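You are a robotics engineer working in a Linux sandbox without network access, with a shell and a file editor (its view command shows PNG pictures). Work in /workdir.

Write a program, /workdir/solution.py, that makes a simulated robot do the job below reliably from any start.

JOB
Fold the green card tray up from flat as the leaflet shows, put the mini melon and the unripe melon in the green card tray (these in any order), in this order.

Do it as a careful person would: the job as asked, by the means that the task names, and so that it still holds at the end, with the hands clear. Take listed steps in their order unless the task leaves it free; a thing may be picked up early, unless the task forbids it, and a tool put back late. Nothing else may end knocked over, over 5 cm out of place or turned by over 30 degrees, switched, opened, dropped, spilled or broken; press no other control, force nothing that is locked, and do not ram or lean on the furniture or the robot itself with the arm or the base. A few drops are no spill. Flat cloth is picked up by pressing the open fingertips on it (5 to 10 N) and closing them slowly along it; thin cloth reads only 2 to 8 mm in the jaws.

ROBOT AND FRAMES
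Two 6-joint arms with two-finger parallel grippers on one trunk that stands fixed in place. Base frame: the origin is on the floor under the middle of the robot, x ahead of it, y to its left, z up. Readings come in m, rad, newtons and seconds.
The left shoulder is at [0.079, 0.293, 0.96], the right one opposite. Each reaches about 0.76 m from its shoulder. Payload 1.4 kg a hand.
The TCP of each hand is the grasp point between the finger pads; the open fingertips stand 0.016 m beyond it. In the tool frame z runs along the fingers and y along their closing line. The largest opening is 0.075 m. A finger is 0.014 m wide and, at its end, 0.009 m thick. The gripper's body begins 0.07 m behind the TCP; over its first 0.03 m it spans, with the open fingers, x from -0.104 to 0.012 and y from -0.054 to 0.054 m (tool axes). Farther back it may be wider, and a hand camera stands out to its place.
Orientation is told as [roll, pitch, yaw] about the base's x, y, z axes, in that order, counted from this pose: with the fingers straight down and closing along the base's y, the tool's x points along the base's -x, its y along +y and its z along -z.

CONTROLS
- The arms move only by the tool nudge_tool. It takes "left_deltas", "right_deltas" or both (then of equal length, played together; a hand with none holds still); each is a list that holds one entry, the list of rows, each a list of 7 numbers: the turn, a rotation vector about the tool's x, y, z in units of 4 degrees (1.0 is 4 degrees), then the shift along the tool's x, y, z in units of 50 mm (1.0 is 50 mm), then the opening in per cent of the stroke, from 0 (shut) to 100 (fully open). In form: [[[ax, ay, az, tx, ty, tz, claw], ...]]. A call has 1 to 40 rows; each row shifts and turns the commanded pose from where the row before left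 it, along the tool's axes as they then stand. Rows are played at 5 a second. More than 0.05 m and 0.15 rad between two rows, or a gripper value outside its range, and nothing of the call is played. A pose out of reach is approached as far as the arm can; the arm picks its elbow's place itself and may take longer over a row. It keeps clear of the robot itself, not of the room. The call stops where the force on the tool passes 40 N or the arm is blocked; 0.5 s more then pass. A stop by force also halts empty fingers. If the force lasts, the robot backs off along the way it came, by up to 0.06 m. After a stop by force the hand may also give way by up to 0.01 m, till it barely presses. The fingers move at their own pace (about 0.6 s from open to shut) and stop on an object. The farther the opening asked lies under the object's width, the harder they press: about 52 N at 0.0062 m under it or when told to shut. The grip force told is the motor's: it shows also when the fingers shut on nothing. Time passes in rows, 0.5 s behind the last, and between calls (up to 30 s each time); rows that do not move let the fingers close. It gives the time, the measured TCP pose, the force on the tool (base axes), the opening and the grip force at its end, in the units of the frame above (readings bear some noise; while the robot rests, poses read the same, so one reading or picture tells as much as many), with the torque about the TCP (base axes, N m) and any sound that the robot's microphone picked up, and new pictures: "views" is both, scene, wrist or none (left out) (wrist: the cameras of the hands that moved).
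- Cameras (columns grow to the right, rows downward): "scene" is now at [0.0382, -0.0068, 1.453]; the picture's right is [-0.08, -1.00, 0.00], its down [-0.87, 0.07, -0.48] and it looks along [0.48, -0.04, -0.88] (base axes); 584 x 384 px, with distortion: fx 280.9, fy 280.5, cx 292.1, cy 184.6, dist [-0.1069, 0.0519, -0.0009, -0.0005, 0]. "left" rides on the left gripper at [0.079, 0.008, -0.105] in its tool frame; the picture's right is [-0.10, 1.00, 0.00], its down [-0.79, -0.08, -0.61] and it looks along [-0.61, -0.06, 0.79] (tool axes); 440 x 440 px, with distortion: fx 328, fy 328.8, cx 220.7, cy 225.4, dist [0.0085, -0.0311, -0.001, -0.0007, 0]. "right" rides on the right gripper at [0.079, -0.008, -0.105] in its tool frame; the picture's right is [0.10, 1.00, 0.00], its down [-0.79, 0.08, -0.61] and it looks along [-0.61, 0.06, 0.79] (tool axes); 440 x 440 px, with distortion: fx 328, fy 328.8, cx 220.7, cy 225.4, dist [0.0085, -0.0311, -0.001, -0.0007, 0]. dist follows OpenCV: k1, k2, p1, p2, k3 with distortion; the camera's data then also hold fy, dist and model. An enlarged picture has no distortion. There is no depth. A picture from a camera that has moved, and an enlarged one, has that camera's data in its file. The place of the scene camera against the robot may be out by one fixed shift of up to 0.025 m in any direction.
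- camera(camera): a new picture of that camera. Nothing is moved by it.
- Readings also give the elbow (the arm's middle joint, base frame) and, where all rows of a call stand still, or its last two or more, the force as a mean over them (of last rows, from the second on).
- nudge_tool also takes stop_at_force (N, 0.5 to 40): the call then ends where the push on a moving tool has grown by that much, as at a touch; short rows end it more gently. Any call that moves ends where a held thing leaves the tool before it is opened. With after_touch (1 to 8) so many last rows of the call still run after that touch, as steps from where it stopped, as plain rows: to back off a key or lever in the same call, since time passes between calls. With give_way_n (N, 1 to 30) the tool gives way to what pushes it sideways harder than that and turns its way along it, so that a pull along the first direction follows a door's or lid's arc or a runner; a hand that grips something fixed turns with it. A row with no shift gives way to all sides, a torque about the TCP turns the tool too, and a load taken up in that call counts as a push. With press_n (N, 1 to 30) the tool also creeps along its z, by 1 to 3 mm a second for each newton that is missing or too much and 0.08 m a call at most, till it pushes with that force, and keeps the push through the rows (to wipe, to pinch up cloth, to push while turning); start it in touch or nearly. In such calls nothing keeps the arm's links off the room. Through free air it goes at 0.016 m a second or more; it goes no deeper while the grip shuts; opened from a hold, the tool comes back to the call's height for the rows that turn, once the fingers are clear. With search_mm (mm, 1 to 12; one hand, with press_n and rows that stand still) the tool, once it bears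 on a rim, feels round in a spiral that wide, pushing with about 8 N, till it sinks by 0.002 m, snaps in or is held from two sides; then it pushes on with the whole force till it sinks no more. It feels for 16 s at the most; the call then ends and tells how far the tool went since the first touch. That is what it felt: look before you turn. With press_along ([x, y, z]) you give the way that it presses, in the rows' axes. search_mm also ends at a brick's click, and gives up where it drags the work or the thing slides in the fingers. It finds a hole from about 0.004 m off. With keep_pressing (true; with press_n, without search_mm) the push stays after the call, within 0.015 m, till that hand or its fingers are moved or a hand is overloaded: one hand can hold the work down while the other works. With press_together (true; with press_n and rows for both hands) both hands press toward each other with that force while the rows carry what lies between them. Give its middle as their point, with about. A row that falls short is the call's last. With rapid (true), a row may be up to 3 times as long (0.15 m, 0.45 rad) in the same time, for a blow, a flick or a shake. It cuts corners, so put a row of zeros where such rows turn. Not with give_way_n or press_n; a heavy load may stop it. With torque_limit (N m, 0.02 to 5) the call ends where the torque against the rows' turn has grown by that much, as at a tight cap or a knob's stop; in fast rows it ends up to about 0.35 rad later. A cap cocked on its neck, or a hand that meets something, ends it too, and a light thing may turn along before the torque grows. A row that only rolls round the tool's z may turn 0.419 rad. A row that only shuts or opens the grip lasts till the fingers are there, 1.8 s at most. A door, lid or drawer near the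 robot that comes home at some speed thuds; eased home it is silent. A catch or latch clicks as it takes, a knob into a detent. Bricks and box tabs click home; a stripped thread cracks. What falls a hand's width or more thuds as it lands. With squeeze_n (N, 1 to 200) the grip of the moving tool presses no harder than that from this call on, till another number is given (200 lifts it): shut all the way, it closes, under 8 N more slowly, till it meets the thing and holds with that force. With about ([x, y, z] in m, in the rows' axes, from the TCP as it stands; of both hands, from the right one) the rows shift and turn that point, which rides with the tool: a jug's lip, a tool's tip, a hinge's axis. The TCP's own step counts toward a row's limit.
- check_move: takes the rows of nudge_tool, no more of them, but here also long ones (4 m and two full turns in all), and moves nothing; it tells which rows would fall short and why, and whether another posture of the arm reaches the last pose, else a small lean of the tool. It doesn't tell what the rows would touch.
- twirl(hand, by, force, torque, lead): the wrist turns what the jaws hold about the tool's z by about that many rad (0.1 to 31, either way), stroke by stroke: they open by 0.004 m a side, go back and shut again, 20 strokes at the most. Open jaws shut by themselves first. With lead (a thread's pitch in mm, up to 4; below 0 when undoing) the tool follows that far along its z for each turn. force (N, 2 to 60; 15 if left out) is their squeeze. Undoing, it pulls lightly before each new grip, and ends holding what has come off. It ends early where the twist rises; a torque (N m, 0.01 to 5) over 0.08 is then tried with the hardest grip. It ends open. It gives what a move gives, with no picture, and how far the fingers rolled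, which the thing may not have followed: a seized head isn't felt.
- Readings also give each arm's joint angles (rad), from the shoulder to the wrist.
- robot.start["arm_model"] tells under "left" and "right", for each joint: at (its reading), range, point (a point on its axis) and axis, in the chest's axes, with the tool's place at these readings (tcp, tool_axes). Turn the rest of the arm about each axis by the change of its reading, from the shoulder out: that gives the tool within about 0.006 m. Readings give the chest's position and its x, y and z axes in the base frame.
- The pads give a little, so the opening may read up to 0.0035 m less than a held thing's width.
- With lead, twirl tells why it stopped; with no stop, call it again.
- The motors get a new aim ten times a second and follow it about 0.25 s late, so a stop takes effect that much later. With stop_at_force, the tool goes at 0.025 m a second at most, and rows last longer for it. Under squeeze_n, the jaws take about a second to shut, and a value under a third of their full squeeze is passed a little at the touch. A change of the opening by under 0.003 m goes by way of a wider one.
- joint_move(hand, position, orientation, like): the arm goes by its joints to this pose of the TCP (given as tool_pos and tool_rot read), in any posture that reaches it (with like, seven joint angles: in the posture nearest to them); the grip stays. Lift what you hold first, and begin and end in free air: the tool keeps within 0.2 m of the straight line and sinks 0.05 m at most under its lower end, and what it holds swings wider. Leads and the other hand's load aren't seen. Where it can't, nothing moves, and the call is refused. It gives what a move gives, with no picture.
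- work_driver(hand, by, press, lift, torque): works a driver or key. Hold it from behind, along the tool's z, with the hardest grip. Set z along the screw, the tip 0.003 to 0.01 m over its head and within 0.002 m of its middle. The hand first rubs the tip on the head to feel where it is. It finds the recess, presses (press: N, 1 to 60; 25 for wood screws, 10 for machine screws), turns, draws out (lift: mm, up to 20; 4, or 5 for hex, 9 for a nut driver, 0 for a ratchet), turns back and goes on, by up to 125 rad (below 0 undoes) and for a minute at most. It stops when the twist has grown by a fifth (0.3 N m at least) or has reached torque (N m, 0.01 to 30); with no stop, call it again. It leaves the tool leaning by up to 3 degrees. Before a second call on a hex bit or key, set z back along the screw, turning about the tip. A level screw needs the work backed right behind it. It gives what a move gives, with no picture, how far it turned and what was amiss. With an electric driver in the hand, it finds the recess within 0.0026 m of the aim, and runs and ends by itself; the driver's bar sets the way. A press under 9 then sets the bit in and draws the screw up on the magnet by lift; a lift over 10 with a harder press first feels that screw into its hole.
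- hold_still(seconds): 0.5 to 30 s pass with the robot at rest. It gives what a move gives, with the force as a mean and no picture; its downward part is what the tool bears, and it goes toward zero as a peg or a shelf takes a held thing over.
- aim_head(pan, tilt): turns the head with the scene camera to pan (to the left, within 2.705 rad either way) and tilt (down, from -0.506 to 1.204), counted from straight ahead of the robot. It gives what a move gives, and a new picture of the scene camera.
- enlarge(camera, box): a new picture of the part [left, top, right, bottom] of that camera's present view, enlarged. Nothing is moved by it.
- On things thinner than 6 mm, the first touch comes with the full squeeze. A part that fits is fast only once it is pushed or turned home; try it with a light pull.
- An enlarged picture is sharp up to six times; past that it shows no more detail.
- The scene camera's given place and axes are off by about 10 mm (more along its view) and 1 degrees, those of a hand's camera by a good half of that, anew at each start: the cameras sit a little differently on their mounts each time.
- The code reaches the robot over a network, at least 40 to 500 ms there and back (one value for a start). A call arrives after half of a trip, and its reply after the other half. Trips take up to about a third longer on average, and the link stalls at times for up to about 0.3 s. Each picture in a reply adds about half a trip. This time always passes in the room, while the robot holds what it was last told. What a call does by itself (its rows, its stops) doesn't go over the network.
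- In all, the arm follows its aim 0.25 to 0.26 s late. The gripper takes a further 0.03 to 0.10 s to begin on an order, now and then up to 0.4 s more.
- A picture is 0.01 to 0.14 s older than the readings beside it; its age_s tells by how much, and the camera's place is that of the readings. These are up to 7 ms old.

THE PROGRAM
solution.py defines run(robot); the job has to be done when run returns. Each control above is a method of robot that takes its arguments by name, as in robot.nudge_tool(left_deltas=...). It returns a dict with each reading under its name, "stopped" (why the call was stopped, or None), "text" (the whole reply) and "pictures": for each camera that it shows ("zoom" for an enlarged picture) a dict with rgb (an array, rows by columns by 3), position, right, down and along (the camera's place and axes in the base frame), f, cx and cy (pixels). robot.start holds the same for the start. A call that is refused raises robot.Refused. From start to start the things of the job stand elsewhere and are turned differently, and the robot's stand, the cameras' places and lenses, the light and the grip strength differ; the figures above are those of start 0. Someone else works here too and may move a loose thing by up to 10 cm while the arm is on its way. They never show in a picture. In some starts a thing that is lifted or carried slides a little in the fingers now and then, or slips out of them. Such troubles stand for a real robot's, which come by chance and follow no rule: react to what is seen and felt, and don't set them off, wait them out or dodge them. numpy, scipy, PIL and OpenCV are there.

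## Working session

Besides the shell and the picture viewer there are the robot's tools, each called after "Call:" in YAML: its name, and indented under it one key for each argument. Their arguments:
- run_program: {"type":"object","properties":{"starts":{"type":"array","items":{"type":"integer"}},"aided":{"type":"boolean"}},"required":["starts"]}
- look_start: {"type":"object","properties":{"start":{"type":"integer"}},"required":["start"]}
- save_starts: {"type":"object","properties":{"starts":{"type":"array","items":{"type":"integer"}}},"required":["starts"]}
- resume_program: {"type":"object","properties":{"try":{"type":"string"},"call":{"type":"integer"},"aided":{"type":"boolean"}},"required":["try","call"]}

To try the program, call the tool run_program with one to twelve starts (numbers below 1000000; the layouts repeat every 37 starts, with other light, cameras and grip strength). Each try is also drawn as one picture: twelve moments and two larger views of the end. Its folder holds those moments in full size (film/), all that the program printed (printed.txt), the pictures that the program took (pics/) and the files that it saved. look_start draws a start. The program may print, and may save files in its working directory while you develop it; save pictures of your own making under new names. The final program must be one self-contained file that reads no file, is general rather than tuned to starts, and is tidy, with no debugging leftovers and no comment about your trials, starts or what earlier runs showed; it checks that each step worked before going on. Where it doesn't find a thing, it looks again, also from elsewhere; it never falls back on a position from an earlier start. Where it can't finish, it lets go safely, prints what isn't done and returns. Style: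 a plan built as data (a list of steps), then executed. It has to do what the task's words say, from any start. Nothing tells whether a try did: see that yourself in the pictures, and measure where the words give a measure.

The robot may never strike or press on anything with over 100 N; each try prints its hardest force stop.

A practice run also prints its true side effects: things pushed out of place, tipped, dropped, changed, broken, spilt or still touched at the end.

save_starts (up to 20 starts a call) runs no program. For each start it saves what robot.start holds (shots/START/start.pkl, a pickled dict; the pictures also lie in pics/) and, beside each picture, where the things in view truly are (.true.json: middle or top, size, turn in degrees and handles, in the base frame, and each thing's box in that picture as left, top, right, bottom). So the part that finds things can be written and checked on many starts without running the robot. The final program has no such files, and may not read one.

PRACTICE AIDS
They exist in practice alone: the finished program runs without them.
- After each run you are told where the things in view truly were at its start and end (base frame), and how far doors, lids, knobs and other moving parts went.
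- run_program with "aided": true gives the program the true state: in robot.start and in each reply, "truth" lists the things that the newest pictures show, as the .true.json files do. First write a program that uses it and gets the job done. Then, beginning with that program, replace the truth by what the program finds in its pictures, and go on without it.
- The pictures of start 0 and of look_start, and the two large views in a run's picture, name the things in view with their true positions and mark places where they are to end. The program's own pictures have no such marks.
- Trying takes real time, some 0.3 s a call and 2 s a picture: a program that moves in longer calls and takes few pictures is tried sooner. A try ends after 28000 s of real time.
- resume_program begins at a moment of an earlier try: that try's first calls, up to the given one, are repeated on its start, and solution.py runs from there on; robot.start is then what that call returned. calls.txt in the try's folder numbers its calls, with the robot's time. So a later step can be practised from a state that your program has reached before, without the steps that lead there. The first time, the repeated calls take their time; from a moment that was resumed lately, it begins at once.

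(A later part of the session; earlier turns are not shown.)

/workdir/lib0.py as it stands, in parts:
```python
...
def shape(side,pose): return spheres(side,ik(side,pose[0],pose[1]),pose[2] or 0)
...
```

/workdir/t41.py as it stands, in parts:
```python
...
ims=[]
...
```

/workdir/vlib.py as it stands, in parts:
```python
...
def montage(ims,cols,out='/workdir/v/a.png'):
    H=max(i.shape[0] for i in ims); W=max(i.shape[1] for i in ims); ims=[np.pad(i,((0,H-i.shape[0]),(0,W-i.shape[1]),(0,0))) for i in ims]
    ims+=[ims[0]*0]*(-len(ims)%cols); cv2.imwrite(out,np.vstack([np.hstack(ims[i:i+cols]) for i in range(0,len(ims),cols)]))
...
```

```bash
cd /workdir && cat vlib.py; ls runs/062_start327/pics | grep png | tr '\n' ' '; sed -n 290,345p runs/062_start327/calls.txt | cut -c1-170; cat t73.py; cat t74.py
```

```text
import sys, glob, json, pickle, time, types
src=''.join(open(f).read() for f in sorted(glob.glob('/workdir/src/*.py')))+open('/workdir/dev.py').read()
G={'__name__':'mock'}; sys.modules['mock']=types.ModuleType('mock'); exec(compile(src,'all.py','exec'),G); open('/workdir/all.py','w').write(src)
globals().update({k:v for k,v in G.items() if not k.startswith('__') and k!='print'})
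def load(path):
    j=json.load(open(path[:-4]+'.json')); j['rgb']=cv2.imread(path)[...,::-1].copy(); return j
def things(n): return {t['name'].replace('green card tray ',''):t for c in('scene','left','right') for t in json.load(open(f'/workdir/shots/{n}/pics/000_{c}.true.json'))['things']}
def start(n): return pickle.load(open(f'/workdir/shots/{n}/start.pkl','rb'))
def picture_of(view):
    g=view.ratios[...,2]; r=g-view.ratios[...,0]; b=r-view.ratios[...,1]
    return np.clip(np.exp(np.dstack([b,g,r]))-6,0,255).astype('u1')
def overlay(view,tray,scale=1,text=''):
    im=cv2.resize(picture_of(view),None,fx=scale,fy=scale)
    ch,px,nr,sc=MODEL.borders(tray,view); off,hid=border_offsets(view,px,nr,sc,.006)
    for p,o,h in zip(px,off,hid):
        c=(0,255,255) if abs(o)<.0015 else (255,128,0) if h else (0,0,255)
        cv2.circle(im,tuple((((p+.5)*scale-.5)*8).astype(int)),10,c,-1,cv2.LINE_AA,3)
    cv2.putText(im,text,(4,16),0,.5,(255,255,255),1); return im
def montage(ims,cols,out='/workdir/v/a.png'):
    H=max(i.shape[0] for i in ims); W=max(i.shape[1] for i in ims); ims=[np.pad(i,((0,H-i.shape[0]),(0,W-i.shape[1]),(0,0))) for i in ims]
    ims+=[ims[0]*0]*(-len(ims)%cols); cv2.imwrite(out,np.vstack([np.hstack(ims[i:i+cols]) for i in range(0,len(ims),cols)]))
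def pose_of(r,arm): return Pose(np.array(r[arm+'_tool_pos']),Rotation.from_euler('xyz',r[arm+'_tool_rot']).as_matrix()@TOOL_DOWN,r[arm+'_gripper_width'])
def log_of(run):
    L=[]
    for p in sorted(glob.glob(f'/workdir/runs/{run}/log*.pkl')):
        f=open(p,'rb')
        while True:
            try: L.append(pickle.load(f))
            except Exception: break
    return L
def decode(p): return {**p,'rgb':cv2.imdecode(np.frombuffer(p['rgb'],'u1'),1)}
def shots_of(run,L=None):
    """call number -> (camera, picture, reply)"""
    return {it[1]:(it[3]['camera'],it[5],it[4]) for it in L or log_of(run) if it[0]=='call' and it[5]}
def show(run,ns,cols=4,scale=1):
    S=shots_of(run); ims=[]
    for n in ns:
        im=cv2.resize(decode(S[n][1])['rgb'][...,::-1],None,fx=scale,fy=scale,interpolation=cv2.INTER_AREA).copy(); cv2.putText(im,f'{n} {S[n][0]}',(4,16),0,.5,(255,255,255),1); ims.append(im)
    return ims
def balls_of(r): return np.vstack([arm_balls(a,np.delete(r[a+'_joint angles'],2),r[a+'_gripper_width']) for a in ARMS])
def scene_view(n):
    st=start(n); T=things(n); true=tray_from_truth(T); pic=st['pictures']['scene']; v=View.of(pic,colour_cast(pic),np.full(6,.02)).with_robot(balls_of(st))
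    _,e=refine(true,np.full(13,1e-5),[v],[first_error(true,v,(.06,.06,.1))],[.03,.02,.012,.008,.005,.003]); return v.moved(e[0])
000_left.png 000_right.png 000_scene.png 010_left.png 013_left.png 015_left.png 019_right.png 021_right.png 024_right.png 026_scene.png 027_zoom.png 029_scene.png 032_right.png 033_zoom.png 044_left.png 045_zoom.png 058_left.png 059_zoom.png 067_left.png 068_zoom.png 078_left.png 079_zoom.png 080_scene.png 082_left.png 083_zoom.png 091_right.png 093_zoom.png 107_right.png 108_zoom.png 114_left.png 115_zoom.png 125_left.png 126_zoom.png 127_scene.png 128_zoom.png 130_left.png 131_zoom.png 139_right.png 140_zoom.png 152_right.png 153_zoom.png 159_left.png 160_zoom.png 169_left.png 170_zoom.png 171_scene.png 174_right.png 175_zoom.png 183_left.png 184_zoom.png 200_left.png 201_zoom.png 207_left.png 208_right.png 209_zoom.png 212_left.png 213_zoom.png 221_left.png 222_zoom.png 223_scene.png 226_right.png 227_zoom.png 234_left.png 235_zoom.png 243_left.png 244_zoom.png 250_right.png 251_zoom.png 257_left.png 258_zoom.png 259_scene.png 266_left.png 267_zoom.png 273_left.png 274_zoom.png 281_right.png 282_zoom.png 283_scene.png 284_zoom.png 291_right.png 292_zoom.png 298_left.png 299_zoom.png 307_left.png 308_zoom.png 309_scene.png 310_zoom.png 312_left.png 313_zoom.png 319_right.png 320_zoom.png 328_right.png 329_zoom.png 334_left.png 335_right.png 336_zoom.png 338_left.png 339_zoom.png 346_right.png 347_zoom.png 348_scene.png 350_right.png 351_zoom.png 358_right.png 359_zoom.png 362_right.png 363_zoom.png 364_scene.png 366_right.png 367_zoom.png 374_right.png 375_zoom.png 377_right.png 378_zoom.png 386_right.png 387_zoom.png 389_right.png 390_zoom.png 391_scene.png 393_right.png 394_zoom.png 401_right.png 402_zoom.png 404_right.png 405_zoom.png 413_right.png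 414_zoom.png 416_right.png 417_zoom.png 418_scene.png 420_right.png 421_zoom.png 428_right.png 429_zoom.png 431_right.png 432_zoom.png 439_right.png 441_zoom.png 443_right.png 444_zoom.png 445_scene.png 290 764.9 s camera
291 765.5 s enlarge
292 769.0 s nudge_tool
293 774.4 s nudge_tool
294 775.6 s joint_move
295 779.8 s nudge_tool
296 780.2 s camera
297 780.9 s camera
298 781.5 s enlarge
299 789.2 s nudge_tool
300 789.7 s camera
301 790.4 s enlarge
302 792.6 s nudge_tool
303 794.8 s nudge_tool
304 796.4 s nudge_tool
305 798.4 s nudge_tool
306 801.8 s nudge_tool
307 802.3 s camera
308 803.1 s enlarge
309 804.0 s camera
310 815.2 s nudge_tool
311 815.6 s camera
312 816.3 s enlarge
313 818.6 s nudge_tool
314 820.6 s nudge_tool
315 826.5 s nudge_tool
316 835.5 s hold_still
317 837.6 s nudge_tool
318 839.6 s nudge_tool
319 840.2 s camera
320 840.9 s enlarge
321 850.8 s nudge_tool
322 851.2 s camera
323 851.9 s enlarge
324 852.8 s camera
325 860.7 s nudge_tool
326 861.2 s camera
327 862.1 s enlarge
328 864.3 s nudge_tool
329 866.3 s nudge_tool
330 872.0 s nudge_tool
331 881.0 s hold_still
332 883.2 s nudge_tool
333 885.3 s nudge_tool
334 885.8 s camera
335 886.5 s enlarge
336 890.6 s nudge_tool
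337 891.1 s camera
338 891.8 s enlarge
339 894.1 s nudge_tool
340 896.0 s nudge_tool
341 898.4 s nudge_tool
342 899.9 s nudge_tool
343 901.9 s nudge_tool
344 904.1 s nudge_tool
345 904.5 s camera
exec(open('t17.py').read().split("if __name__")[0])
import builtins
run,call=sys.argv[1],int(sys.argv[2])
_fit=fit_tray; ON=[False]
def fit_tray(tray,creases,views,errors):
    s=_fit(tray,creases,views,errors)
    if ON[0]: builtins.print('   from',fmt(tray),len(creases),'\n     ->',fmt(s.tray),f'share {s.share:.2f} merit {s.merit:.0f}',s.borne.round(),s.due.round())
    return s
Eyes.sight.__globals__['fit_tray']=fit_tray
L=log_of(run); FakeRig.N=int(run.split('start')[1]); rig=FakeRig(L); eyes=Eyes(rig); eyes.casts=rig.casts
last=next(it for it in L if it[0]=='calibrate')[1]; pics=[n for n in range(1,last+1) if rig.calls[n][5]]
arms=[];hands=[]
for arm in ARMS:
    V=[];P=[]
    for n in pics:
        if rig.calls[n][3]['camera']==arm: rig.span=[n]; V.append(eyes.hand(arm)); P.append(rig.pose(arm))
    for v in eyes.learn_mount(arm,V[-3:],P[-3:]): arms.append(arm); hands.append(v)
rig.span=pics; seen=eyes.calibrate(arms,hands)
for it in [it for it in L if it[0]=='sight']:
    _,first,last,guess,arms,creases,search,serr,mounts,got,errs,share,true=it
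    if first<call: continue
    rig.span=[n for n in range(first,last+1) if rig.calls[n][5]]
    ON[0]=True; g=Tray.of(guess); builtins.print(first,arms,creases,search); s=eyes.sight(g,arms,creases,search,True); builtins.print('=>',fmt(s.tray)); break
if len(sys.argv)>3:
    hands=[eyes.hand(a) for a in arms]; views=[eyes.scene(g.corners()),*hands]; still=[np.zeros(6)]*len(views)
    for o,i in ((32,33),(25,90),(0,0)):
        fit_tray(g.folded({('outer',1):np.radians(o),('inner',1):np.radians(i)}),creases,views,still)
    sc=scan_creases(g,[('outer',1),('inner',1)],views); builtins.print('scan first',fmt(sc)); s=fit_tray(sc,creases,views,still)
    montage([overlay(s.views[0],s.tray,2)],1)
"""replay only the poor looks of runs with the new Eyes"""
exec(open('t17.py').read().split("if __name__")[0])
def one(job):
    run,limit=job
    L=log_of(run); FakeRig.N=int(run.split('start')[1]); rig=FakeRig(L); eyes=Eyes(rig); eyes.casts=rig.casts; out=[run]
    last=next(it for it in L if it[0]=='calibrate')[1]; pics=[n for n in range(1,last+1) if rig.calls[n][5]]
    arms=[];hands=[]
    for arm in ARMS:
        V=[];P=[]
        for n in pics:
            if rig.calls[n][3]['camera']==arm: rig.span=[n]; V.append(eyes.hand(arm)); P.append(rig.pose(arm))
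        for v in eyes.learn_mount(arm,V[-3:],P[-3:]): arms.append(arm); hands.append(v)
    rig.span=pics; seen=eyes.calibrate(arms,hands)
    for it in [it for it in L if it[0]=='sight']:
        _,first,last,guess,arms,creases,search,serr,mounts,got,errs,share,true=it
        if share>.7:
            if share>.8:
                for a,e in zip(arms,errs[1:]):
                    n=next(n for n in range(first,last+1) if rig.calls[n][3].get('camera')==a); eyes.plays[a].learn(np.delete(rig.calls[n][4][a+'_joint angles'],2),e)
            continue
        if limit==0: break
        limit-=1
        rig.span=[n for n in range(first,last+1) if rig.calls[n][5]]; t=time.time()
        s=eyes.sight(Tray.of(guess),arms,creases,search,False)
        out.append(f"  {first} {len(creases)} old {share:.2f} {fmt(Tray.of(got))}\n        new {s.share:.2f} {fmt(s.tray)} {time.time()-t:.0f}s")
    return '\n'.join(out)
from multiprocessing import Pool
for out in Pool(2).imap(one,[('061_start346',3),('061_start315',6),('061_start316',5),('059_start307',5)]): print(out,flush=True)
```

```bash
cd /workdir && cat > t76.py <<'E'
import cv2,numpy as np,sys
from vlib import montage
run=sys.argv[1]; ims=[]
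import glob
for n in sys.argv[3:]:
    p=glob.glob(f'runs/{run}/pics/{int(n):03d}_*.png')[0]; im=cv2.imread(p); s=440/max(im.shape[:2]); im=cv2.resize(im,None,fx=s,fy=s,interpolation=cv2.INTER_AREA); cv2.putText(im,p.split('/')[-1],(4,16),0,.5,(255,255,255),1); ims.append(im)
montage(ims,int(sys.argv[2]))
E
python3 t76.py 062_start327 4 328 329 334 335 336 338 339 346 347 358 359 362 363 374 375 386; cat src/b_tray.py
```

```text
# ------------------------------------------------------------------ the tray
# Tray axes: u along its length, v across, h up. A side is -1 or +1 along u (an end) or v (a long wall).

CARD = 0.003
SIDES = (-1, 1)
HALF_LENGTH, HALF_WIDTH, EAR_HINGE = 0.1233, 0.069, 0.120
WALL, OUTER, STRIP, INNER = 0.0634, 0.063, 0.0068, 0.0595
EAR_OUTLINE = np.array([(0, 0.0025), (0.062, 0.0025), (0.062, 0.047), (0.039, 0.059), (0, 0.0617)])
KEPT_SHARE = 0.6  # of the angle to which a crease is held for a while
CREASES = ([("wall", s) for s in SIDES] + [("ear", e, s) for e in SIDES for s in SIDES]
           + [(name, e) for name in ("outer", "inner") for e in SIDES])


def rectangle(depth, half_width):
    return np.array([(0, -half_width), (depth, -half_width), (depth, half_width), (0, half_width)])


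@dataclass
class Place:
    """Where a thing lies on the table, and the direction of its length."""
    x: float
    y: float
    yaw: float

    def way(self, u, v, h=0.0):
        c, s = np.cos(self.yaw), np.sin(self.yaw)
        return np.array([c * u - s * v, s * u + c * v, h])

    def at(self, u, v, h=0.0):
        return self.way(u, v, h) + [self.x, self.y, TABLE]

    def local(self, points):
        return (points - self.at(0, 0)) @ turn(UP * self.yaw)

    def shifted(self, by, spin=0.0):
        return replace(self, x=self.x + by[0], y=self.y + by[1], yaw=self.yaw + spin)

    def toward(self, goal, share):
        return self.shifted(share * (goal.at(0, 0) - self.at(0, 0)), share * (goal.yaw - self.yaw))

    def distance_to(self, other):
        """About how far its corners lie from the other's."""
        return np.hypot(self.x - other.x, self.y - other.y) + 0.12 * abs(self.yaw - other.yaw)


@dataclass
class Tray(Place):
    """The tray, with the angle of each crease; "inner" is the sum of an end wall's two top creases."""
    angles: dict = field(default_factory=lambda: dict.fromkeys(CREASES, 0.0))

    @classmethod
    def of(cls, numbers):
        return cls(*numbers[:3], dict(zip(CREASES, numbers[3:])))

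    def numbers(self):
        return np.array([self.x, self.y, self.yaw, *(self.angles[crease] for crease in CREASES)])

    def folded(self, changes):
        return replace(self, angles={**self.angles, **changes})

    def degrees(self, *crease):
        return np.degrees(self.angles[crease])

    def closed(self, end):
        return self.degrees("outer", end) > 78 and self.degrees("inner", end) > 160

    def loose_creases(self):
        """The creases that have been bent and that no closed end locks."""
        open_ends = [end for end in SIDES if not self.closed(end)]
        creases = [("wall", side) for side in SIDES if len(open_ends) == 2] + [("ear", end, side) for end in open_ends for side in SIDES]
        flaps = [(name, end) for end in open_ends for name in ("outer", "inner") if self.degrees("outer", end) > 12]
        return [crease for crease in creases if abs(self.degrees(*crease)) > 8] + flaps

    def panels(self):
        """For each panel: a point on its hinge, the way away from the hinge, the way along it, and its outline."""
        found = {"floor": (self.at(-HALF_LENGTH, 0, CARD / 2), self.way(1, 0), self.way(0, 1),
                           rectangle(2 * HALF_LENGTH, HALF_WIDTH))}
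        for s in SIDES:
            angle = self.angles["wall", s]
            rising, inward = self.way(0, s * np.cos(angle), np.sin(angle)), self.way(0, -s * np.sin(angle), np.cos(angle))
            hinge = self.at(0, s * HALF_WIDTH, CARD / 2)
            found["wall", s] = hinge, rising, self.way(1, 0), rectangle(WALL, EAR_HINGE)
            for e in SIDES:
                angle = self.angles["ear", e, s]
                found["ear", e, s] = (hinge + self.way(e * EAR_HINGE, 0),
                                      self.way(e, 0) * np.cos(angle) + inward * np.sin(angle), rising, EAR_OUTLINE)
        for e in SIDES:
            hinge, angle = self.at(e * HALF_LENGTH, 0, CARD / 2), self.angles["outer", e]
            for name, depth, half in (("outer", OUTER, 0.0705), ("strip", STRIP, 0.0645), ("inner", INNER, 0.0645)):
                rising = self.way(e * np.cos(angle), 0, np.sin(angle))
                found[name, e] = hinge, rising, self.way(0, 1), rectangle(depth, half)
                hinge, angle = hinge + depth * rising, angle + self.angles["inner", e] / 2
        return found

    def corners(self):
        return np.vstack([hinge + outline @ [rising, along] for hinge, rising, along, outline in self.panels().values()])

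    def room_for(self, balls, ignoring=()):
        """Each ball's gap to the nearest panel that is not ignored."""
        gaps = []
        for name, (hinge, rising, along, outline) in self.panels().items():
            if name not in ignoring:
                local = (balls[..., :3] - hinge) @ np.column_stack([rising, along, np.cross(rising, along)])
                gaps.append(length(local - np.clip(local, [*outline.min(0), 0], [*outline.max(0), 0])))
        return np.min(gaps, 0) - balls[..., 3] - CARD / 2

    def hides(self, point, eye):
        return self.room_for(ball_row(point, point + 0.2 * unit(eye - point), 0.002, 50)).min() < 0


PLACE_FOR_WALLS, PLACE_FOR_ENDS = Tray(0.41, 0.08, np.radians(-55)), Tray(0.42, 0.03, np.radians(-80))  # where the arms work best
```

View /workdir/v/a.png

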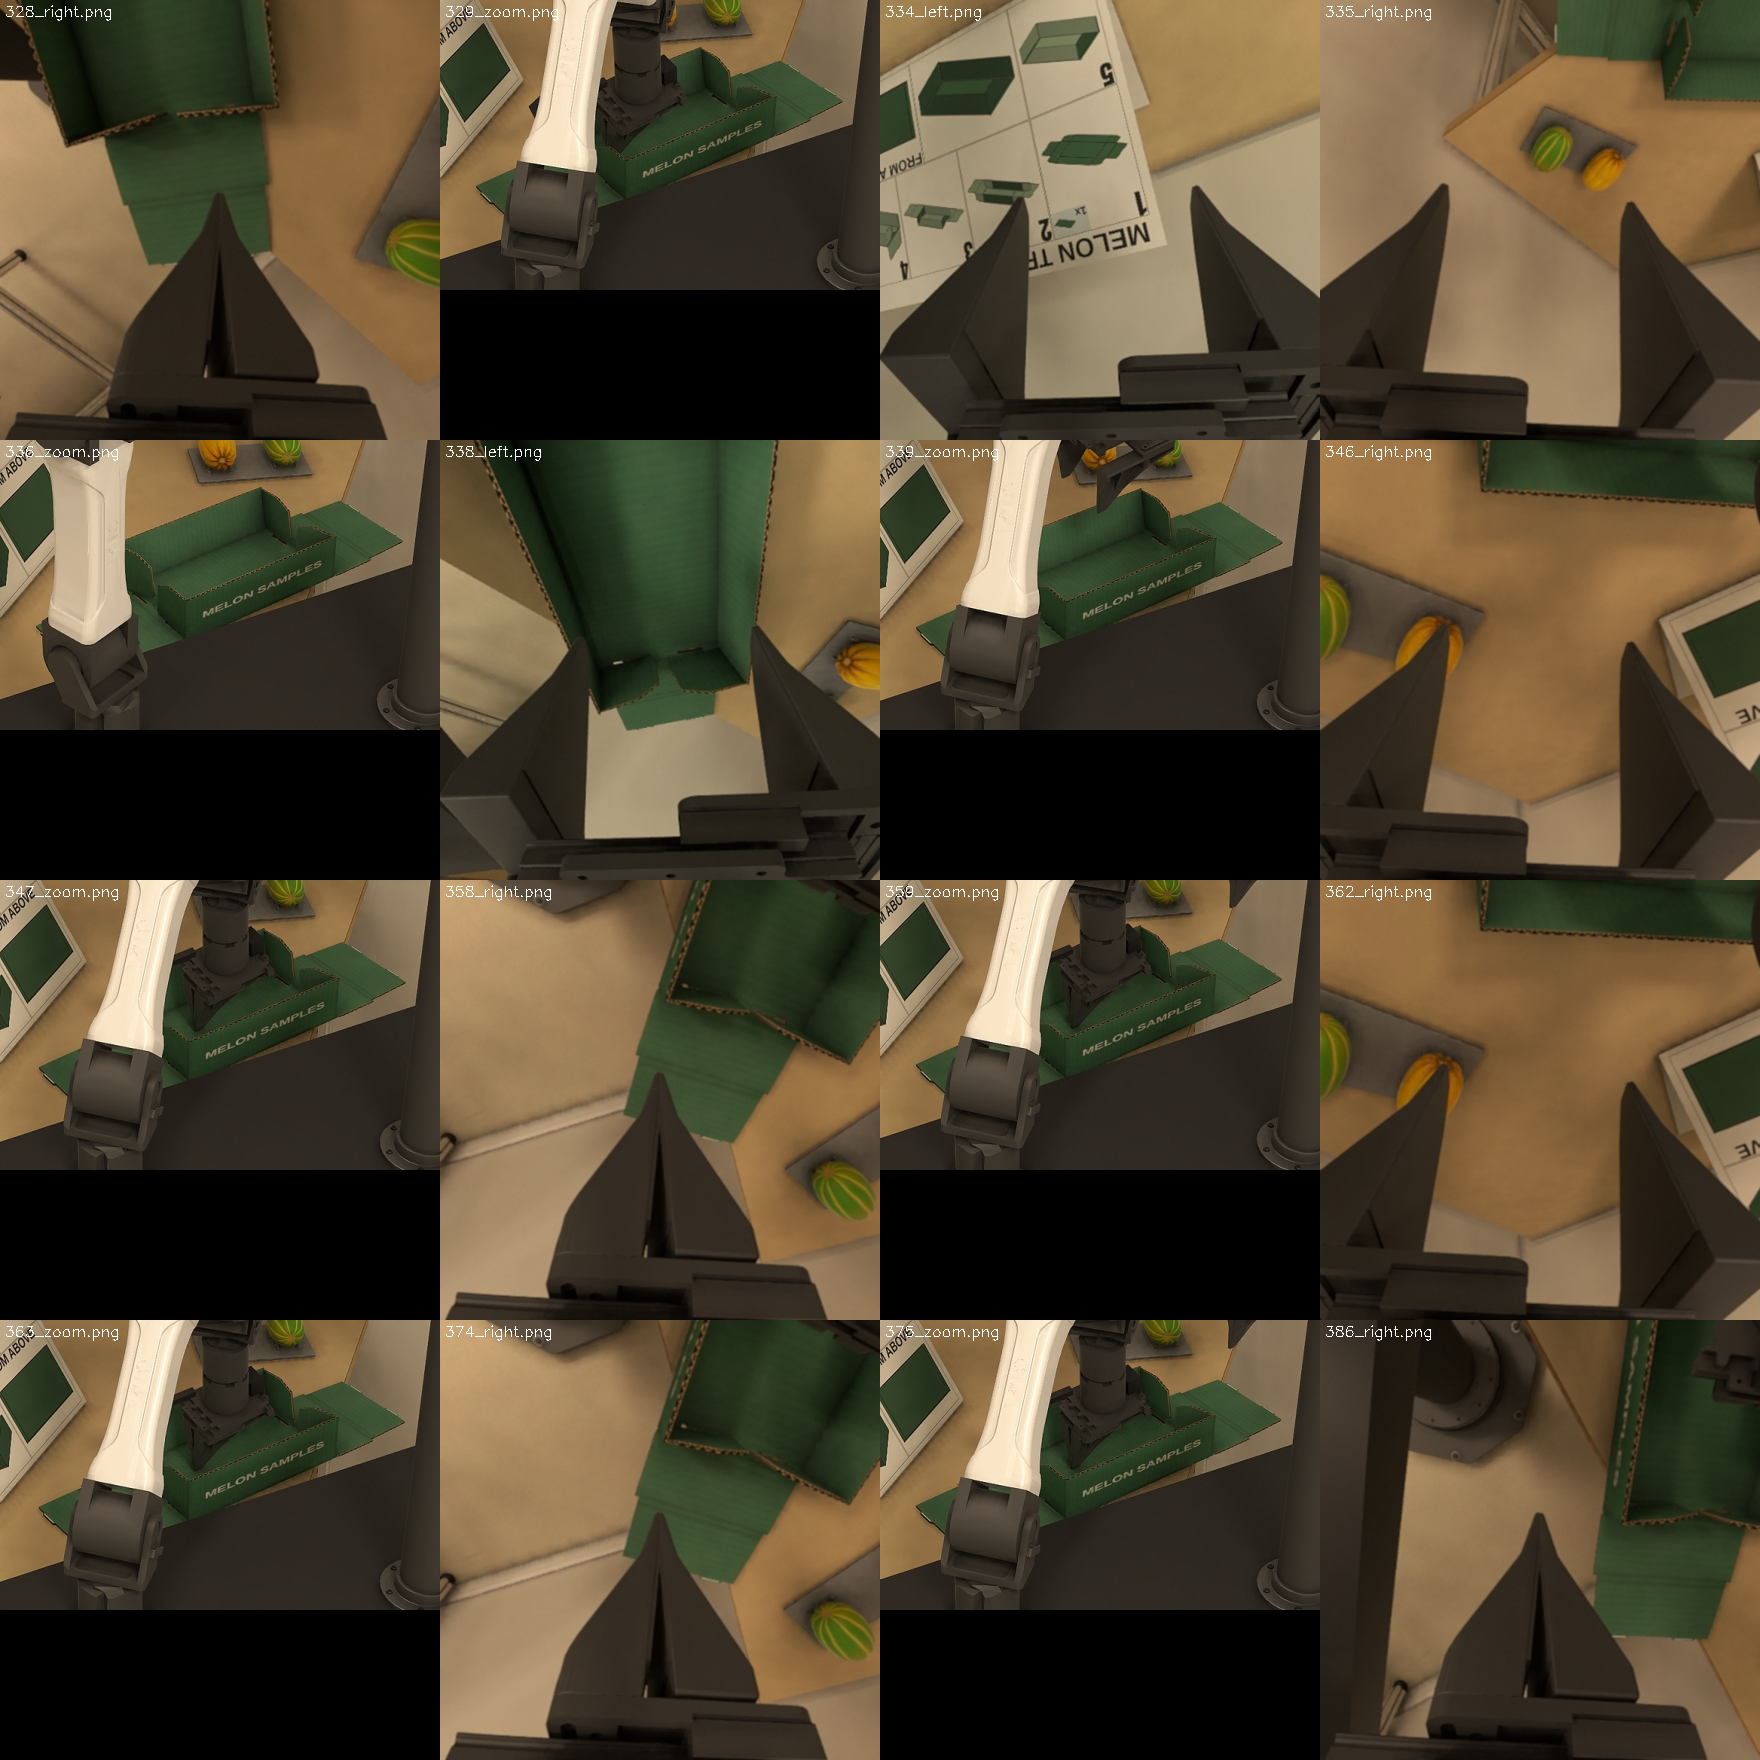

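```bash
cd /workdir && sed -n 1,215p src/e_see.py; cat runs/062_start327/pics/346_right.json; ls runs/062_start327; grep -n "def fmt" -A4 t17.py dev.py | head -20
```

```text
# ------------------------------------------------------------------ seeing

GREEN, WARM = 0.11, 0.2  # log colour ratios, against grey, from which a pixel is card or else table and cut edge
AREA_OF_A_POINT = 8e-5  # so much green area counts like one point of border
MELONS = ("mini melon", "unripe melon")
MELON_HEIGHT = TABLE + 0.031
CUT_EDGES = {"wall": (1,), "ear": (0, 1, 2, 3), "outer": (0, 2), "strip": (0, 2), "inner": (0, 1, 2)}
CREASE_RANGES = {"wall": (0, 97, 4), "ear": (-44, 105, 4), "outer": (0, 71, 5), "inner": (-5, 126, 5)}  # at rest, but for a closed end
PENNED_EAR = (84, 105, 4)  # behind a raised outer wall


def colour_ratios(rgb):
    """Per pixel, in logarithms: green over red, red over blue, and brightness."""
    red, green, blue = np.moveaxis(np.log(cv2.GaussianBlur(rgb.astype(np.float32), (0, 0), 0.8) + 6), -1, 0)
    return np.dstack([green - red, red - blue, green])


def colour_cast(picture):
    """The ratios of grey in a camera: the robot, which is in every picture, is the least warm of what is not green."""
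    ratios = colour_ratios(picture["rgb"]).reshape(-1, 3)
    ratios = ratios[ratios[:, 0] < 0]
    return np.median(ratios[ratios[:, 1] < np.percentile(ratios[:, 1], 25)], 0) * np.float32([1, 1, 0])


def sample(image, pixels):
    """Values at a table of pixels; zero, which is grey, outside the picture."""
    return cv2.remap(image, np.clip(pixels, -9, 9999).astype(np.float32), None, cv2.INTER_LINEAR)


@dataclass
class View:
    """A picture without distortion and its camera, which may be off, by as much as the doubt, in a shift and a turn about the pivot.

    The error is what has been put right so far. The tints are greenness and warmth, with pale floor and paper counted as table.
    """
    ratios: np.ndarray
    f: float
    centre: np.ndarray
    position: np.ndarray
    R: np.ndarray
    pivot: np.ndarray
    doubt: np.ndarray
    error: np.ndarray = field(default_factory=lambda: np.zeros(6))
    joints: np.ndarray = None
    tints: np.ndarray = None
    robot: np.ndarray = None

    @classmethod
    def of(cls, picture, cast, doubt):
        rgb, f, centre = picture["rgb"], picture["f"], np.array([picture["cx"], picture["cy"]])
        lens = np.array([[f, 0, centre[0]], [0, picture.get("fy", f), centre[1]], [0, 0, 1]])
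        plain = np.array([[f, 0, centre[0]], [0, f, centre[1]], [0, 0, 1]])
        ratios = cv2.undistort(colour_ratios(rgb) - cast, lens, np.array(picture.get("dist", np.zeros(5)), float), None, plain)
        position, R = np.array(picture["position"]), np.column_stack([picture[way] for way in ("right", "down", "along")])
        return cls(ratios, f, centre, position, Rotation.from_matrix(R).as_matrix(), position, doubt)

    def moved(self, error):
        spin, pivot = turn(error[3:]), self.pivot + error[:3]
        return replace(self, position=pivot + spin @ (self.position - self.pivot), R=spin @ self.R, pivot=pivot, error=self.error + error)

    def with_robot(self, balls):
        """The view with the mask of the robot, which these balls fill, and its tints."""
        mask, ahead = np.zeros(self.ratios.shape[:2], np.uint8), (balls[:, :3] - self.position) @ self.R[:, 2] > balls[:, 3] + 0.02
        for pixel, scale, radius in zip(*self.project(balls[ahead, :3]), balls[ahead, 3]):
            cv2.circle(mask, pixel.astype(int).tolist(), int(radius * scale) + 2, 1, -1)
        greenness, warmth, brightness = np.moveaxis(self.ratios, -1, 0)
        card = np.append(brightness[(greenness > 2 * GREEN) & (warmth < WARM)], np.median(brightness))
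        pale = (greenness < GREEN) & (brightness > np.percentile(card, 75) + 0.25) & (mask == 0)
        return replace(self, robot=mask > 0, tints=np.dstack([greenness, np.where(pale, np.maximum(warmth, 2 * WARM), warmth)]))

    def project(self, points):
        """Pixels of points, and the pixels that a metre spans there."""
        local = (points - self.position) @ self.R
        scale = self.f / np.maximum(local[..., 2], 1e-3)
        return self.centre + local[..., :2] * each(scale), scale

    def rays(self, pixels):
        return np.concatenate([(pixels - self.centre) / self.f, np.ones_like(pixels[..., :1])], -1) @ self.R.T

    def outline(self, tray, names):
        """The part of the picture that these panels fill."""
        mask, panels = np.zeros(self.ratios.shape[:2], np.uint8), tray.panels()
        for hinge, rising, along, outline in map(panels.get, names):
            cv2.fillConvexPoly(mask, np.int32(self.project(hinge + outline @ [rising, along])[0].clip(-4000, 4000)), 1)
        return mask

    def card_map(self):
        """1 where the picture shows green card, -1 where it shows what lies behind it, 0 where something hides both."""
        greenness, warmth = np.moveaxis(self.tints, -1, 0)
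        return np.float32((greenness > 2 * GREEN) & (warmth < WARM)) - ((greenness < 0) & (warmth > WARM))


class Card:
    """The panels as prisms, each in its own axes, and points along the rims of their faces."""
    names = list(Tray(0, 0, 0).panels())

    def __init__(self):
        planes, cut, rims = [], [], []
        for index, (name, (*_, outline)) in enumerate(Tray(0, 0, 0).panels().items()):
            sides = list(zip(outline, np.roll(outline, -1, 0)))
            normals = [unit(np.array([b[1] - a[1], a[0] - b[0], 0])) for a, b in sides]
            planes.append([[*n, n[:2] @ a] for n, (a, _) in zip(normals, sides)] + [[0, 0, s, CARD / 2] for s in (1, -1, 1)][:7 - len(sides)])
            cut.append([k in CUT_EDGES.get(name[0], ()) for k in range(7)])
            for (a, b), s in product(sides, SIDES):
                count = int(np.ceil(length(b - a) / 0.006))
                rims += [[index, *a + (b - a) * (k + 0.5) / count, s * CARD / 2, *unit(b - a), 0] for k in range(count)]
        self.planes, self.cut, rims = np.array(planes), np.array(cut), np.array(rims)
        self.panel, self.point, self.tangent = rims[:, 0].astype(int), rims[:, 1:4], rims[:, 4:]

    @staticmethod
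    def frames(tray):
        hinge, rising, along = (np.array(column) for column in list(zip(*tray.panels().values()))[:3])
        return hinge, np.stack([rising, along, np.cross(rising, along)], -1)

    def place(self, frames, chosen):
        hinge, R = (values[self.panel[chosen]] for values in frames)
        return hinge + (R @ each(self.point[chosen]))[..., 0], (R @ each(self.tangent[chosen]))[..., 0]

    def cast(self, frames, origin, rays):
        """For each ray the panel that it meets first (else -1), and whether it meets green there."""
        hinge, R = frames
        normals = self.planes[..., :3] @ np.swapaxes(R, 1, 2)
        slope = (rays @ normals.reshape(-1, 3).T).reshape(len(rays), -1, 7) + 1e-12
        reach = (self.planes[..., 3] + dot(normals, (hinge - origin)[:, None])) / slope
        entering = np.where(slope < 0, reach, 0)
        enter, leave = entering.max(-1), np.where(slope > 0, reach, np.inf).min(-1)
        first, ray = np.where(enter < leave, enter, np.inf).argmin(1), np.arange(len(rays))
        met = (enter < leave)[ray, first]
        return np.where(met, first, -1), met & ~self.cut[first, entering[ray, first].argmax(-1)]

    def borders(self, tray, view, panels=None):
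        """The rim points at which the view should show green give way to table or cut edge: (index, pixel, normal, scale)."""
        frames = self.frames(tray)
        chosen = np.flatnonzero(np.isin(self.panel, [self.names.index(name) for name in panels or self.names]))
        points, tangents = self.place(frames, chosen)
        pixels, scale = view.project(points)
        along = view.project(points + tangents * 0.001)[0] - pixels
        normals = unit(along[:, ::-1] * [1, -1] + 1e-9)
        shown = (pixels > 3).all(1) & (pixels < np.array(view.ratios.shape[1::-1]) - 3).all(1) & (length(along) > 0.0003 * scale)
        chosen, pixels, normals, scale = (values[shown] for values in (chosen, pixels, normals, scale))
        if not len(chosen):
            return chosen, pixels, normals, scale
        probe, own = normals * each(np.maximum(0.0014 * scale, 2.0)), self.panel[chosen]
        (behind, green_behind), (ahead, green_ahead) = (self.cast(frames, view.position, view.rays(pixels + s * probe)) for s in SIDES)
        facing = dot(frames[1][own, :, 2], view.position - frames[0][own]) * self.point[chosen, 2] > 0
        border = (green_behind != green_ahead) & ((behind == own) | (ahead == own)) & (facing | (np.where(green_behind, behind, ahead) != own))
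        return tuple(values[border] for values in (chosen, pixels, normals * each(np.where(green_behind, 1, -1)), scale))


MODEL = Card()


def border_offsets(view, pixels, normals, scale, reach):
    """How far out from each point the picture's nearest such border lies (else infinite), and whether the spot is hidden."""
    if not len(pixels):
        return np.zeros(0), np.zeros(0, bool)
    count = int(reach * np.median(scale)) + 5
    offsets = np.arange(-count, count + 1)
    greenness, warmth = np.moveaxis(sample(view.tints, pixels[:, None] + each(offsets) * normals[:, None]), -1, 0)
    card, brown = (greenness > 1.5 * GREEN) & (warmth < 1.5 * WARM), (greenness < GREEN) & (warmth > WARM)
    before, after = greenness[:, 3:-4] - GREEN, greenness[:, 4:-3] - GREEN
    found = (before > 0) & (after <= 0) & (card[:, :-7] | card[:, 2:-5]) & (brown[:, 7:] | brown[:, 5:-2])
    where = np.where(found, offsets[3:-4] + before / np.maximum(before - after, 1e-6), np.inf) / each(scale)
    hidden = ~(card | brown)[:, [count - 4, count + 4]].all(1)
    return where[np.arange(len(where)), np.abs(where).argmin(1)], hidden


def agreement(tray, views, panels=None, tolerance=0.002):
    """The length of border, in points, that the views bear out, and that they should."""
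    borne, due = 0.0, 0.0
    for view in views:
        offsets, hidden = border_offsets(view, *MODEL.borders(tray, view, panels)[1:], 3 * tolerance)
        fits = np.exp(-0.5 * (offsets / tolerance) ** 2)
        borne, due = borne + fits.sum(), due + np.maximum(fits, ~hidden).sum()
    return borne, due


def refine(tray, doubt, views, errors, reaches):
    """Fits the tray's place and creases and the cameras' errors to the borders; doubt tells how far each may be off."""
    prior = np.concatenate([tray.numbers(), np.zeros(6 * len(views))])
    doubt = np.concatenate([doubt, *(view.doubt for view in views)])
    x, size = np.concatenate([tray.numbers(), *errors]), len(tray.numbers())

    def state(x):
        return Tray.of(x[:size]), [view.moved(error) for view, error in zip(views, x[size:].reshape(-1, 6))]

    def misfits(x, matches):
        tray, views = state(x)
        frames = MODEL.frames(tray)
        return np.concatenate([dot(view.project(MODEL.place(frames, chosen)[0])[0] - target, normals)
                               for view, (chosen, target, normals) in zip(views, matches)])

    for reach in reaches:
        now, matches = state(x), []
        for view in now[1]:
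            chosen, pixels, normals, scale = MODEL.borders(now[0], view)
            offsets, _ = border_offsets(view, pixels, normals, scale, reach)
            chosen, pixels, normals, scale, offsets = (v[np.isfinite(offsets)] for v in (chosen, pixels, normals, scale, offsets))
            matches.append((chosen, pixels + normals * each(offsets * scale), normals / each(scale)))
        misfit = misfits(x, matches)
        slopes = np.column_stack([(misfits(x + 1e-5 * way, matches) - misfit) / 1e-5 for way in np.eye(len(x))])
        step = np.zeros(len(x))
        for _ in range(4):
            weight = 1 / (1 + ((misfit + slopes @ step) / (reach / 4)) ** 2) ** 2 / max(reach / 2, 0.0015) ** 2
            knowledge = slopes.T @ (slopes * each(weight)) + np.diag(doubt ** -2.0)
            step = np.linalg.solve(knowledge, (prior - x) / doubt ** 2 - slopes.T @ (weight * misfit))
        x = x + step
    return Tray.of(x[:size]), x[size:].reshape(-1, 6)


FINGER_POINT = np.array([0.006, 0.001, 0.015])  # the point of a finger as its camera sees it, from the middle of its pad's plane


def mount_error(views, pose):
    """How far a hand's camera sits from its given place, in tool axes, told by its open fingertips: these are
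{"position": [0.4005, -0.158, 1.0124], "right": [-0.2638, 0.9439, 0.1982], "down": [0.6911, 0.0416, 0.7215], "along": [0.6729, 0.3274, -0.6634], "f": 328.0, "cx": 220.7, "cy": 225.4, "fy": 328.8, "dist": [0.0085, -0.0311, -0.001, -0.0007, 0], "model": "radial", "age_s": 0.113}calls.txt
film
film.png
pics
printed.txt
solution.py
dev.py:31:def fmt(tray):
dev.py-32-    A = {k: int(round(np.degrees(a))) for k, a in tray.angles.items()}
dev.py-33-    return (f"({tray.x:.3f},{tray.y:.3f},{np.degrees(tray.yaw):.0f}) W{A['wall',-1]},{A['wall',1]} " +
dev.py-34-            ' '.join(f"[{e:+d} E{A['ear',e,-1]},{A['ear',e,1]} O{A['outer',e]} I{A['inner',e]}{TOPS.get(e,'')}]" for e in SIDES if any(abs(a) > 1 for k, a in A.items() if k[0] != 'wall' and k[1] == e)))
dev.py-35-TOPS = {}
```

```bash
cd /workdir && cat t17.py | head -40; grep -n "" runs/063_start327/printed.txt | grep -iE "sight|look|step|begin|>>" | sed -n 1,5p; python3 tr.py 063 327 | cut -c1-210 | sed -n 25,75p
```

```text
"""replay logged pictures through the real Eyes: t17.py RUN_startN ... ; prints looks that end off the truth"""
import os; os.environ['OMP_NUM_THREADS']=os.environ['OPENBLAS_NUM_THREADS']='1'
from vlib import *
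cv2.setNumThreads(1)
class FakeRobot: pass
class FakeRig(Rig):
    def __init__(s,L):
        st=next(it for it in L if it[0]=='start'); s.casts=st[2]; s.calls={it[1]:it for it in L if it[0]=='call'}
        s.robot=FakeRobot(); N=s.N
        s.robot.start=start(N) if os.path.exists(f'/workdir/shots/{N}/start.pkl') else None
        if s.robot.start is None:
            first=lambda c: decode(next(it for it in L if it[0]=='call' and it[2]=='camera' and it[3]['camera']==c)[5])
            s.robot.start={**st[1],'pictures':{c:first(c) for c in('scene','left','right')}}
        s.reply=st[1]; s.span=[]
    def call(s,control,camera,**k):
        want=[n for n in s.span if s.calls[n][2]==control and s.calls[n][3]['camera']==camera] or [n for n in s.span if s.calls[n][3].get('camera')==camera]
        n=want[-1] if control=='enlarge' or camera=='scene' else want[0]
        s.reply={**s.calls[n][4],'pictures':{'zoom' if control=='enlarge' else camera:decode(s.calls[n][5])}}; return s.reply
def replay(run,each_look=None):
    L=log_of(run); FakeRig.N=int(run.split('start')[1]); rig=FakeRig(L); eyes=Eyes(rig); eyes.casts=rig.casts; out=[]
    last=next(it for it in L if it[0]=='calibrate')[1]; pics=[n for n in range(1,last+1) if rig.calls[n][5]]
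    arms=[];hands=[]
    for arm in ARMS:
        V=[];P=[]
        for n in pics:
            if rig.calls[n][3]['camera']==arm: rig.span=[n]; V.append(eyes.hand(arm)); P.append(rig.pose(arm))
        for v in eyes.learn_mount(arm,V[-3:],P[-3:]): arms.append(arm); hands.append(v)
    rig.span=pics; seen=eyes.calibrate(arms,hands)
    out.append(f'{run} survey {fmt(seen.tray)} {seen.share:.2f}'); prev=seen.tray
    looks=[it for it in L if it[0]=='sight']; bad=0; bias=None
    for it in looks:
        _,first,last,guess,arms,creases,search,serr,mounts,got,errs,share,true=it
        rig.span=[n for n in range(first,last+1) if rig.calls[n][5]]
        g=Tray.of(guess); s=eyes.sight(g,arms,creases,search,False)
        if each_look: each_look(it,s)
        T=Tray.of(got if true is None else true); d=np.degrees(s.tray.numbers()-T.numbers())[3:]
        if np.abs(d).max()>6 or s.share<.65: bad+=1; out.append(f"   {first} {creases[:1]} s{s.share:.2f} {off(s.tray,T)} | {fmt(T)[18:]}")
    out.append(f'   {bad} of {len(looks)}'); return out
if __name__=='__main__':
    from multiprocessing import Pool
#493 1247s pick up unripe melon; melons m [.65 -.166 .771] u [.613 -.256 .771]; grasp r 0/0 tilt 22 slope 9 cam -.3 skew 1; close [-4 -6 0] False; grasp r 5/0 tilt 22 slope 9 cam -.3 skew 1; stage 1 lag [3 2 -1
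#504 1292s lay unripe melon in tray; aim r s.69W; laid -9 r [-62 -4 15] F[-4 2 5] w53.1; melons m [.651 -.166 .771] u [.377 .077 .771]
#524 1330s pick up mini melon; melons m [.65 -.165 .771] u [.377 .077 .771]; grasp r 0/0 tilt 32 slope 0 cam -.5 skew 11; close [-5 -2 2] False; grasp r 0/0 tilt 32 slope 0 cam -.5 skew 8; stage 1 lag [0 -0 -0]
#535 1376s lay mini melon in tray; laid -10 r [46 0 12] F[2 -3 6] w53.6; melons m [.382 -.032 .771] u [.377 .077 .771]
#553 1408s look work over; SEE l (.370,.030,-87) W90,92 [-1 E93,95 O86 I180] [+1 E97,96 O91 I177] ; melons m [.381 -.033 .771] u [.377 .077 .771]; The tray is folded and both melons are in it.
```

```bash
cd /workdir && grep -nE "ear|straighten|lift flap" runs/063_start327/printed.txt | head -20 | cut -c1-200; python3 tr.py 063 327 | cut -c1-330 | sed -n 8,24p; sed -n 1,107p src/c_rig.py | grep -n "def " ; grep -n "^def \|^[A-Z_, ]* = " src/a_arm.py | cut -c1-150
```

```text
#125 drag to (.360,.008,-68) W; SEE l (.361,.007,-70) W89,12 [-1 E-24,-2] [+1 E-24,0] s.74W
#141 359s fold far W; hold [82 -28] l at [5 129 2] z(.37,-.09) x-118; pushed l [3 42 48] F[2 6 3] w.0; pushed -3 l [3 25 30] F[-0 7 18] w.0; SEE l (.363,.007,-69) W89,92 [-1 E-25,-28] [+1 E-23,-28] ; SEE l (.362,.007,-69) W89,93 [-1 E-23,-28 O0 I-3] [+1 E-24,-29]
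#174 drag to (.362,.007,-89) W; SEE l (.359,.008,-89) W89,91 [-1 E-23,-27] [+1 E-24,-29] s.75W
#187 470s turn in near ear of left end; hold [40 0] l at [-164 -90 33] z(.32,-.00) x-17; pushed l [-86 -51 50] F[-0 3 -0] w.1; SEE l (.359,.011,-89) W82,90 [-1 E95,-27] [+1 E-24,-27]
#207 522s turn in far ear of left end; aim r s.70W; aim l s.71W; hold [83 4] l at [-162 94 33] z(.00,.00) x-15; pushed l [-83 54 50] F[-3 -4 0] w.0; SEE l (.359,.012,-89) W83,83 [-1 E99,95 O2 I-2] [+1 E-25,-27]
#231 598s turn in near ear of right end; aim r s.68W; hold [-39 -1] r at [159 -99 30] z(-.32,-.00) x-163; pushed r [82 -63 52] F[2 1 -1] w.1; SEE r (.361,.010,-89) W79,85 [-1 E99,95] [+1 E99,-27]
#254 666s turn in far ear of right end; hold [-81 -2] r at [159 94 32] z(-.32,-.00) x-163; pushed r [82 54 56] F[2 -5 1] w.0; SEE r (.361,.011,-89) W80,79 [-1 E96,96] [+1 E97,95] ; SEE l (.362,.008,-89) W79,79 [-1 E96,103 O1 I-3] [+1 E89,96] s.71W
#285 743s straighten near W; hold [-37 1] r at [93 -84 47] z(-.37,.00) x-0; pushed r [92 -76 51] F[2 -4 2] w.1; pushed on -0 r [92 -76 51] F[2 -5 1] w.1; SEE r (.362,.014,-89) W90,79 [-1 E96,103 O2 I-3] [+1 E90,95]
#304 793s straighten far W; hold [-41 -0] r at [96 80 50] z(-.37,.00) x-117; pushed r [98 74 51] F[2 -1 -2] w.0; pushed on 1 r [98 74 51] F[1 -1 0] w.0; SEE r (.360,.011,-89) W90,92 [-1 E96,103 O2 I-3] [+1 E90,96]
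#315 817s lift flap of right end; hold [-44 -0] r at [249 -4 -1] z(.10,.00) x-90; at edge 6 dz -7 False r [252 -3 -8] F[6 2 -1] w.2; lifted r [214 -3 82] F[4 -0 -0] w.2; SEE r (.360,.009,-89) W91,92 [-1 E96,103 O2 I-3] [+1 E90,96 O10 I0]
#332 846s raise outer wall of right end; hold [-43 -1] r at [248 -2 7] z(-.20,-.00) x-149; pushed r [100 -4 106] F[3 -4 1] w.1; SEE r (.360,.011,-89) W91,93 [-1 E96,103 O2 I-3] [+1 E96,95 O50 I9] s.79W
#346 drag to (.360,.041,-79) W; SEE l (.365,.030,-84) W91,92 [-1 E96,103 O2 I-3] [+1 E97,95 O50 I10] s.81W
#363 drag to (.360,.041,-79) W; SEE l (.368,.032,-84) W91,92 [+1 E97,95 O50 I10] s.82W
#377 967s roll inner wall of right end over; hold [-84 -1] r at [194 -2 88] z(-.08,-.00) x-90; pushed r [104 -5 25] F[0 1 6] w29.8; pinched r [113 -4 26] F[-1 -1 2] w8.8; pressed r [113 -5 24] F[1 -2 18] w9.5; pressed r [113 -5 21] F[-1 1 23] w9.6; pinched r [116 -4 24] F[-0 -1 1] w8.2; pressed r [117 -4 21] F[0 -2 12] w9.4; HEA
#415 1048s lift flap of left end; aim l s.67W; hold [3 -0] l at [-253 1 -0] z(-.10,.13) x-91; at edge 5 dz -1 True l [-257 0 1] F[-6 2 1] w.0; lifted l [-218 -0 90] F[-4 -1 0] w.0; SEE l (.371,.035,-86) W90,92 [-1 E95,95 O8 I-1] [+1 E97,96 O91 I180] s.70W
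#439 1099s raise outer wall of left end; aim l s.70W; hold [84 1] l at [-254 1 4] z(.08,.20) x-89; pushed l [-106 -1 108] F[-4 -2 2] w.0; SEE l (.371,.033,-85) W90,92 [-1 E93,95 O50 I4] [+1 E97,96 O91 I180]
#464 1184s roll inner wall of left end over; hold [81 2] l at [-206 0 83] z(.00,.00) x-90; pushed l [-107 -2 27] F[1 1 5] w31.7; pinched l [-116 -3 28] F[4 4 2] w8.5; pressed l [-116 -4 26] F[1 -2 23] w8.5; pinched l [-119 -1 27] F[1 3 0] w8.2; HEARD click, click; pressed l [-120 -1 22] F[-0 1 14] w9.2; pressed rim l [-116 -5 62
6:def numbers(values):
13:    def __init__(self, robot):
18:    def pose(self, arm):
22:    def joints(self, arm):
25:    def load(self, arm):
29:    def balls(self, arm):
32:    def all_balls(self):
35:    def call(self, control, **arguments):
43:    def play(self, arm, goals, step=ROW_SHIFT, **options):
62:    def move(self, arm, goals, step=ROW_SHIFT, **options):
67:    def arrives(self, arm, goal, within):
73:    def astray(self, arm):
78:    def resettle(self, arm):
87:    def touch_down(self, arm, pose, above):
97:    def bear_down(self, arm, force):
104:    def wait(self, seconds):
17:UP = np.array([0.0, 0.0, 1.0])
18:TOOL_DOWN = np.diag([-1.0, 1.0, -1.0])
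19:TABLE = 0.740
26:def each(values):
31:def dot(a, b):
35:def length(v):
39:def unit(v):
43:def turn(vector):
48:def turn_vector(matrix):
52:def squared_turn(a, b):
57:def heading(angle):
61:def axes(z, x):
70:ARMS = ("left", "right")
71:OTHER = {"left": "right", "right": "left"}
72:MIRROR = {"left": -1, "right": 1}
73:ARM_BASE = {"left": np.array([0.06, 0.3, 0.96]), "right": np.array([0.06, -0.3, 0.96])}
74:SHOULDER, UPPER_ARM, FOREARM, WRIST, ELBOW_BEND = 0.02, 0.264, 0.2523, 0.0741, 0.24
75:WRIST_TO_TCP = np.array([0.0441, 0.0, 0.1662])
76:JOINT_LOW = np.array([-2.583, -1.536, ELBOW_BEND + 0.1, -1.536, 0.035, -2.01])
77:JOINT_HIGH = np.array([3.019, 2.059, 3.054, 1.536, 3.107, 2.01])
78:JOINT_STIFFNESS = np.array([200.0, 200.0, 200.0, 20.0, 20.0, 20.0])
79:FINGERTIP = np.array([0.0, 0.0, 0.016])
80:FINGER_WIDTH, FINGER_THICKNESS, FULL_OPENING = 0.014, 0.009, 0.075
101:def joints_for(arm, pose):
120:def joint_room(q):
125:def spare_reach(q):
130:def chain(arm, q, opening=0.0):
144:    R = axes(z, unrolled * np.cos(roll) + np.cross(z, unrolled) * np.sin(roll))
150:def pushing_joints(arm, pose, force):
157:def pushing(arm, pose, force):
162:def raised(arm, q, height):
174:def joint_way(corners):
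183:def ball_row(start, end, radius, count):
188:FINGER_BALLS = np.vstack([ball_row((0, 0.0045, 0.010), (0, 0.0045, -0.012), 0.007, 3),
191:HAND_BALLS = np.vstack([FINGER_BALLS, FINGER_BALLS * [1, -1, 1, 1],
195:FINGERS_END, HAND_END = 2 * len(FINGER_BALLS), len(HAND_BALLS)
196:BALL_SIDES = np.sign(HAND_BALLS[:, 1]) * (np.arange(HAND_END) < FINGERS_END)
199:def arm_balls(arm, q, opening):
212:def ball_gaps(a, b):
218:def gap_between(a, b):
223:def overhang(R, lead):
229:def touching(point, R, lead, thickness):
```

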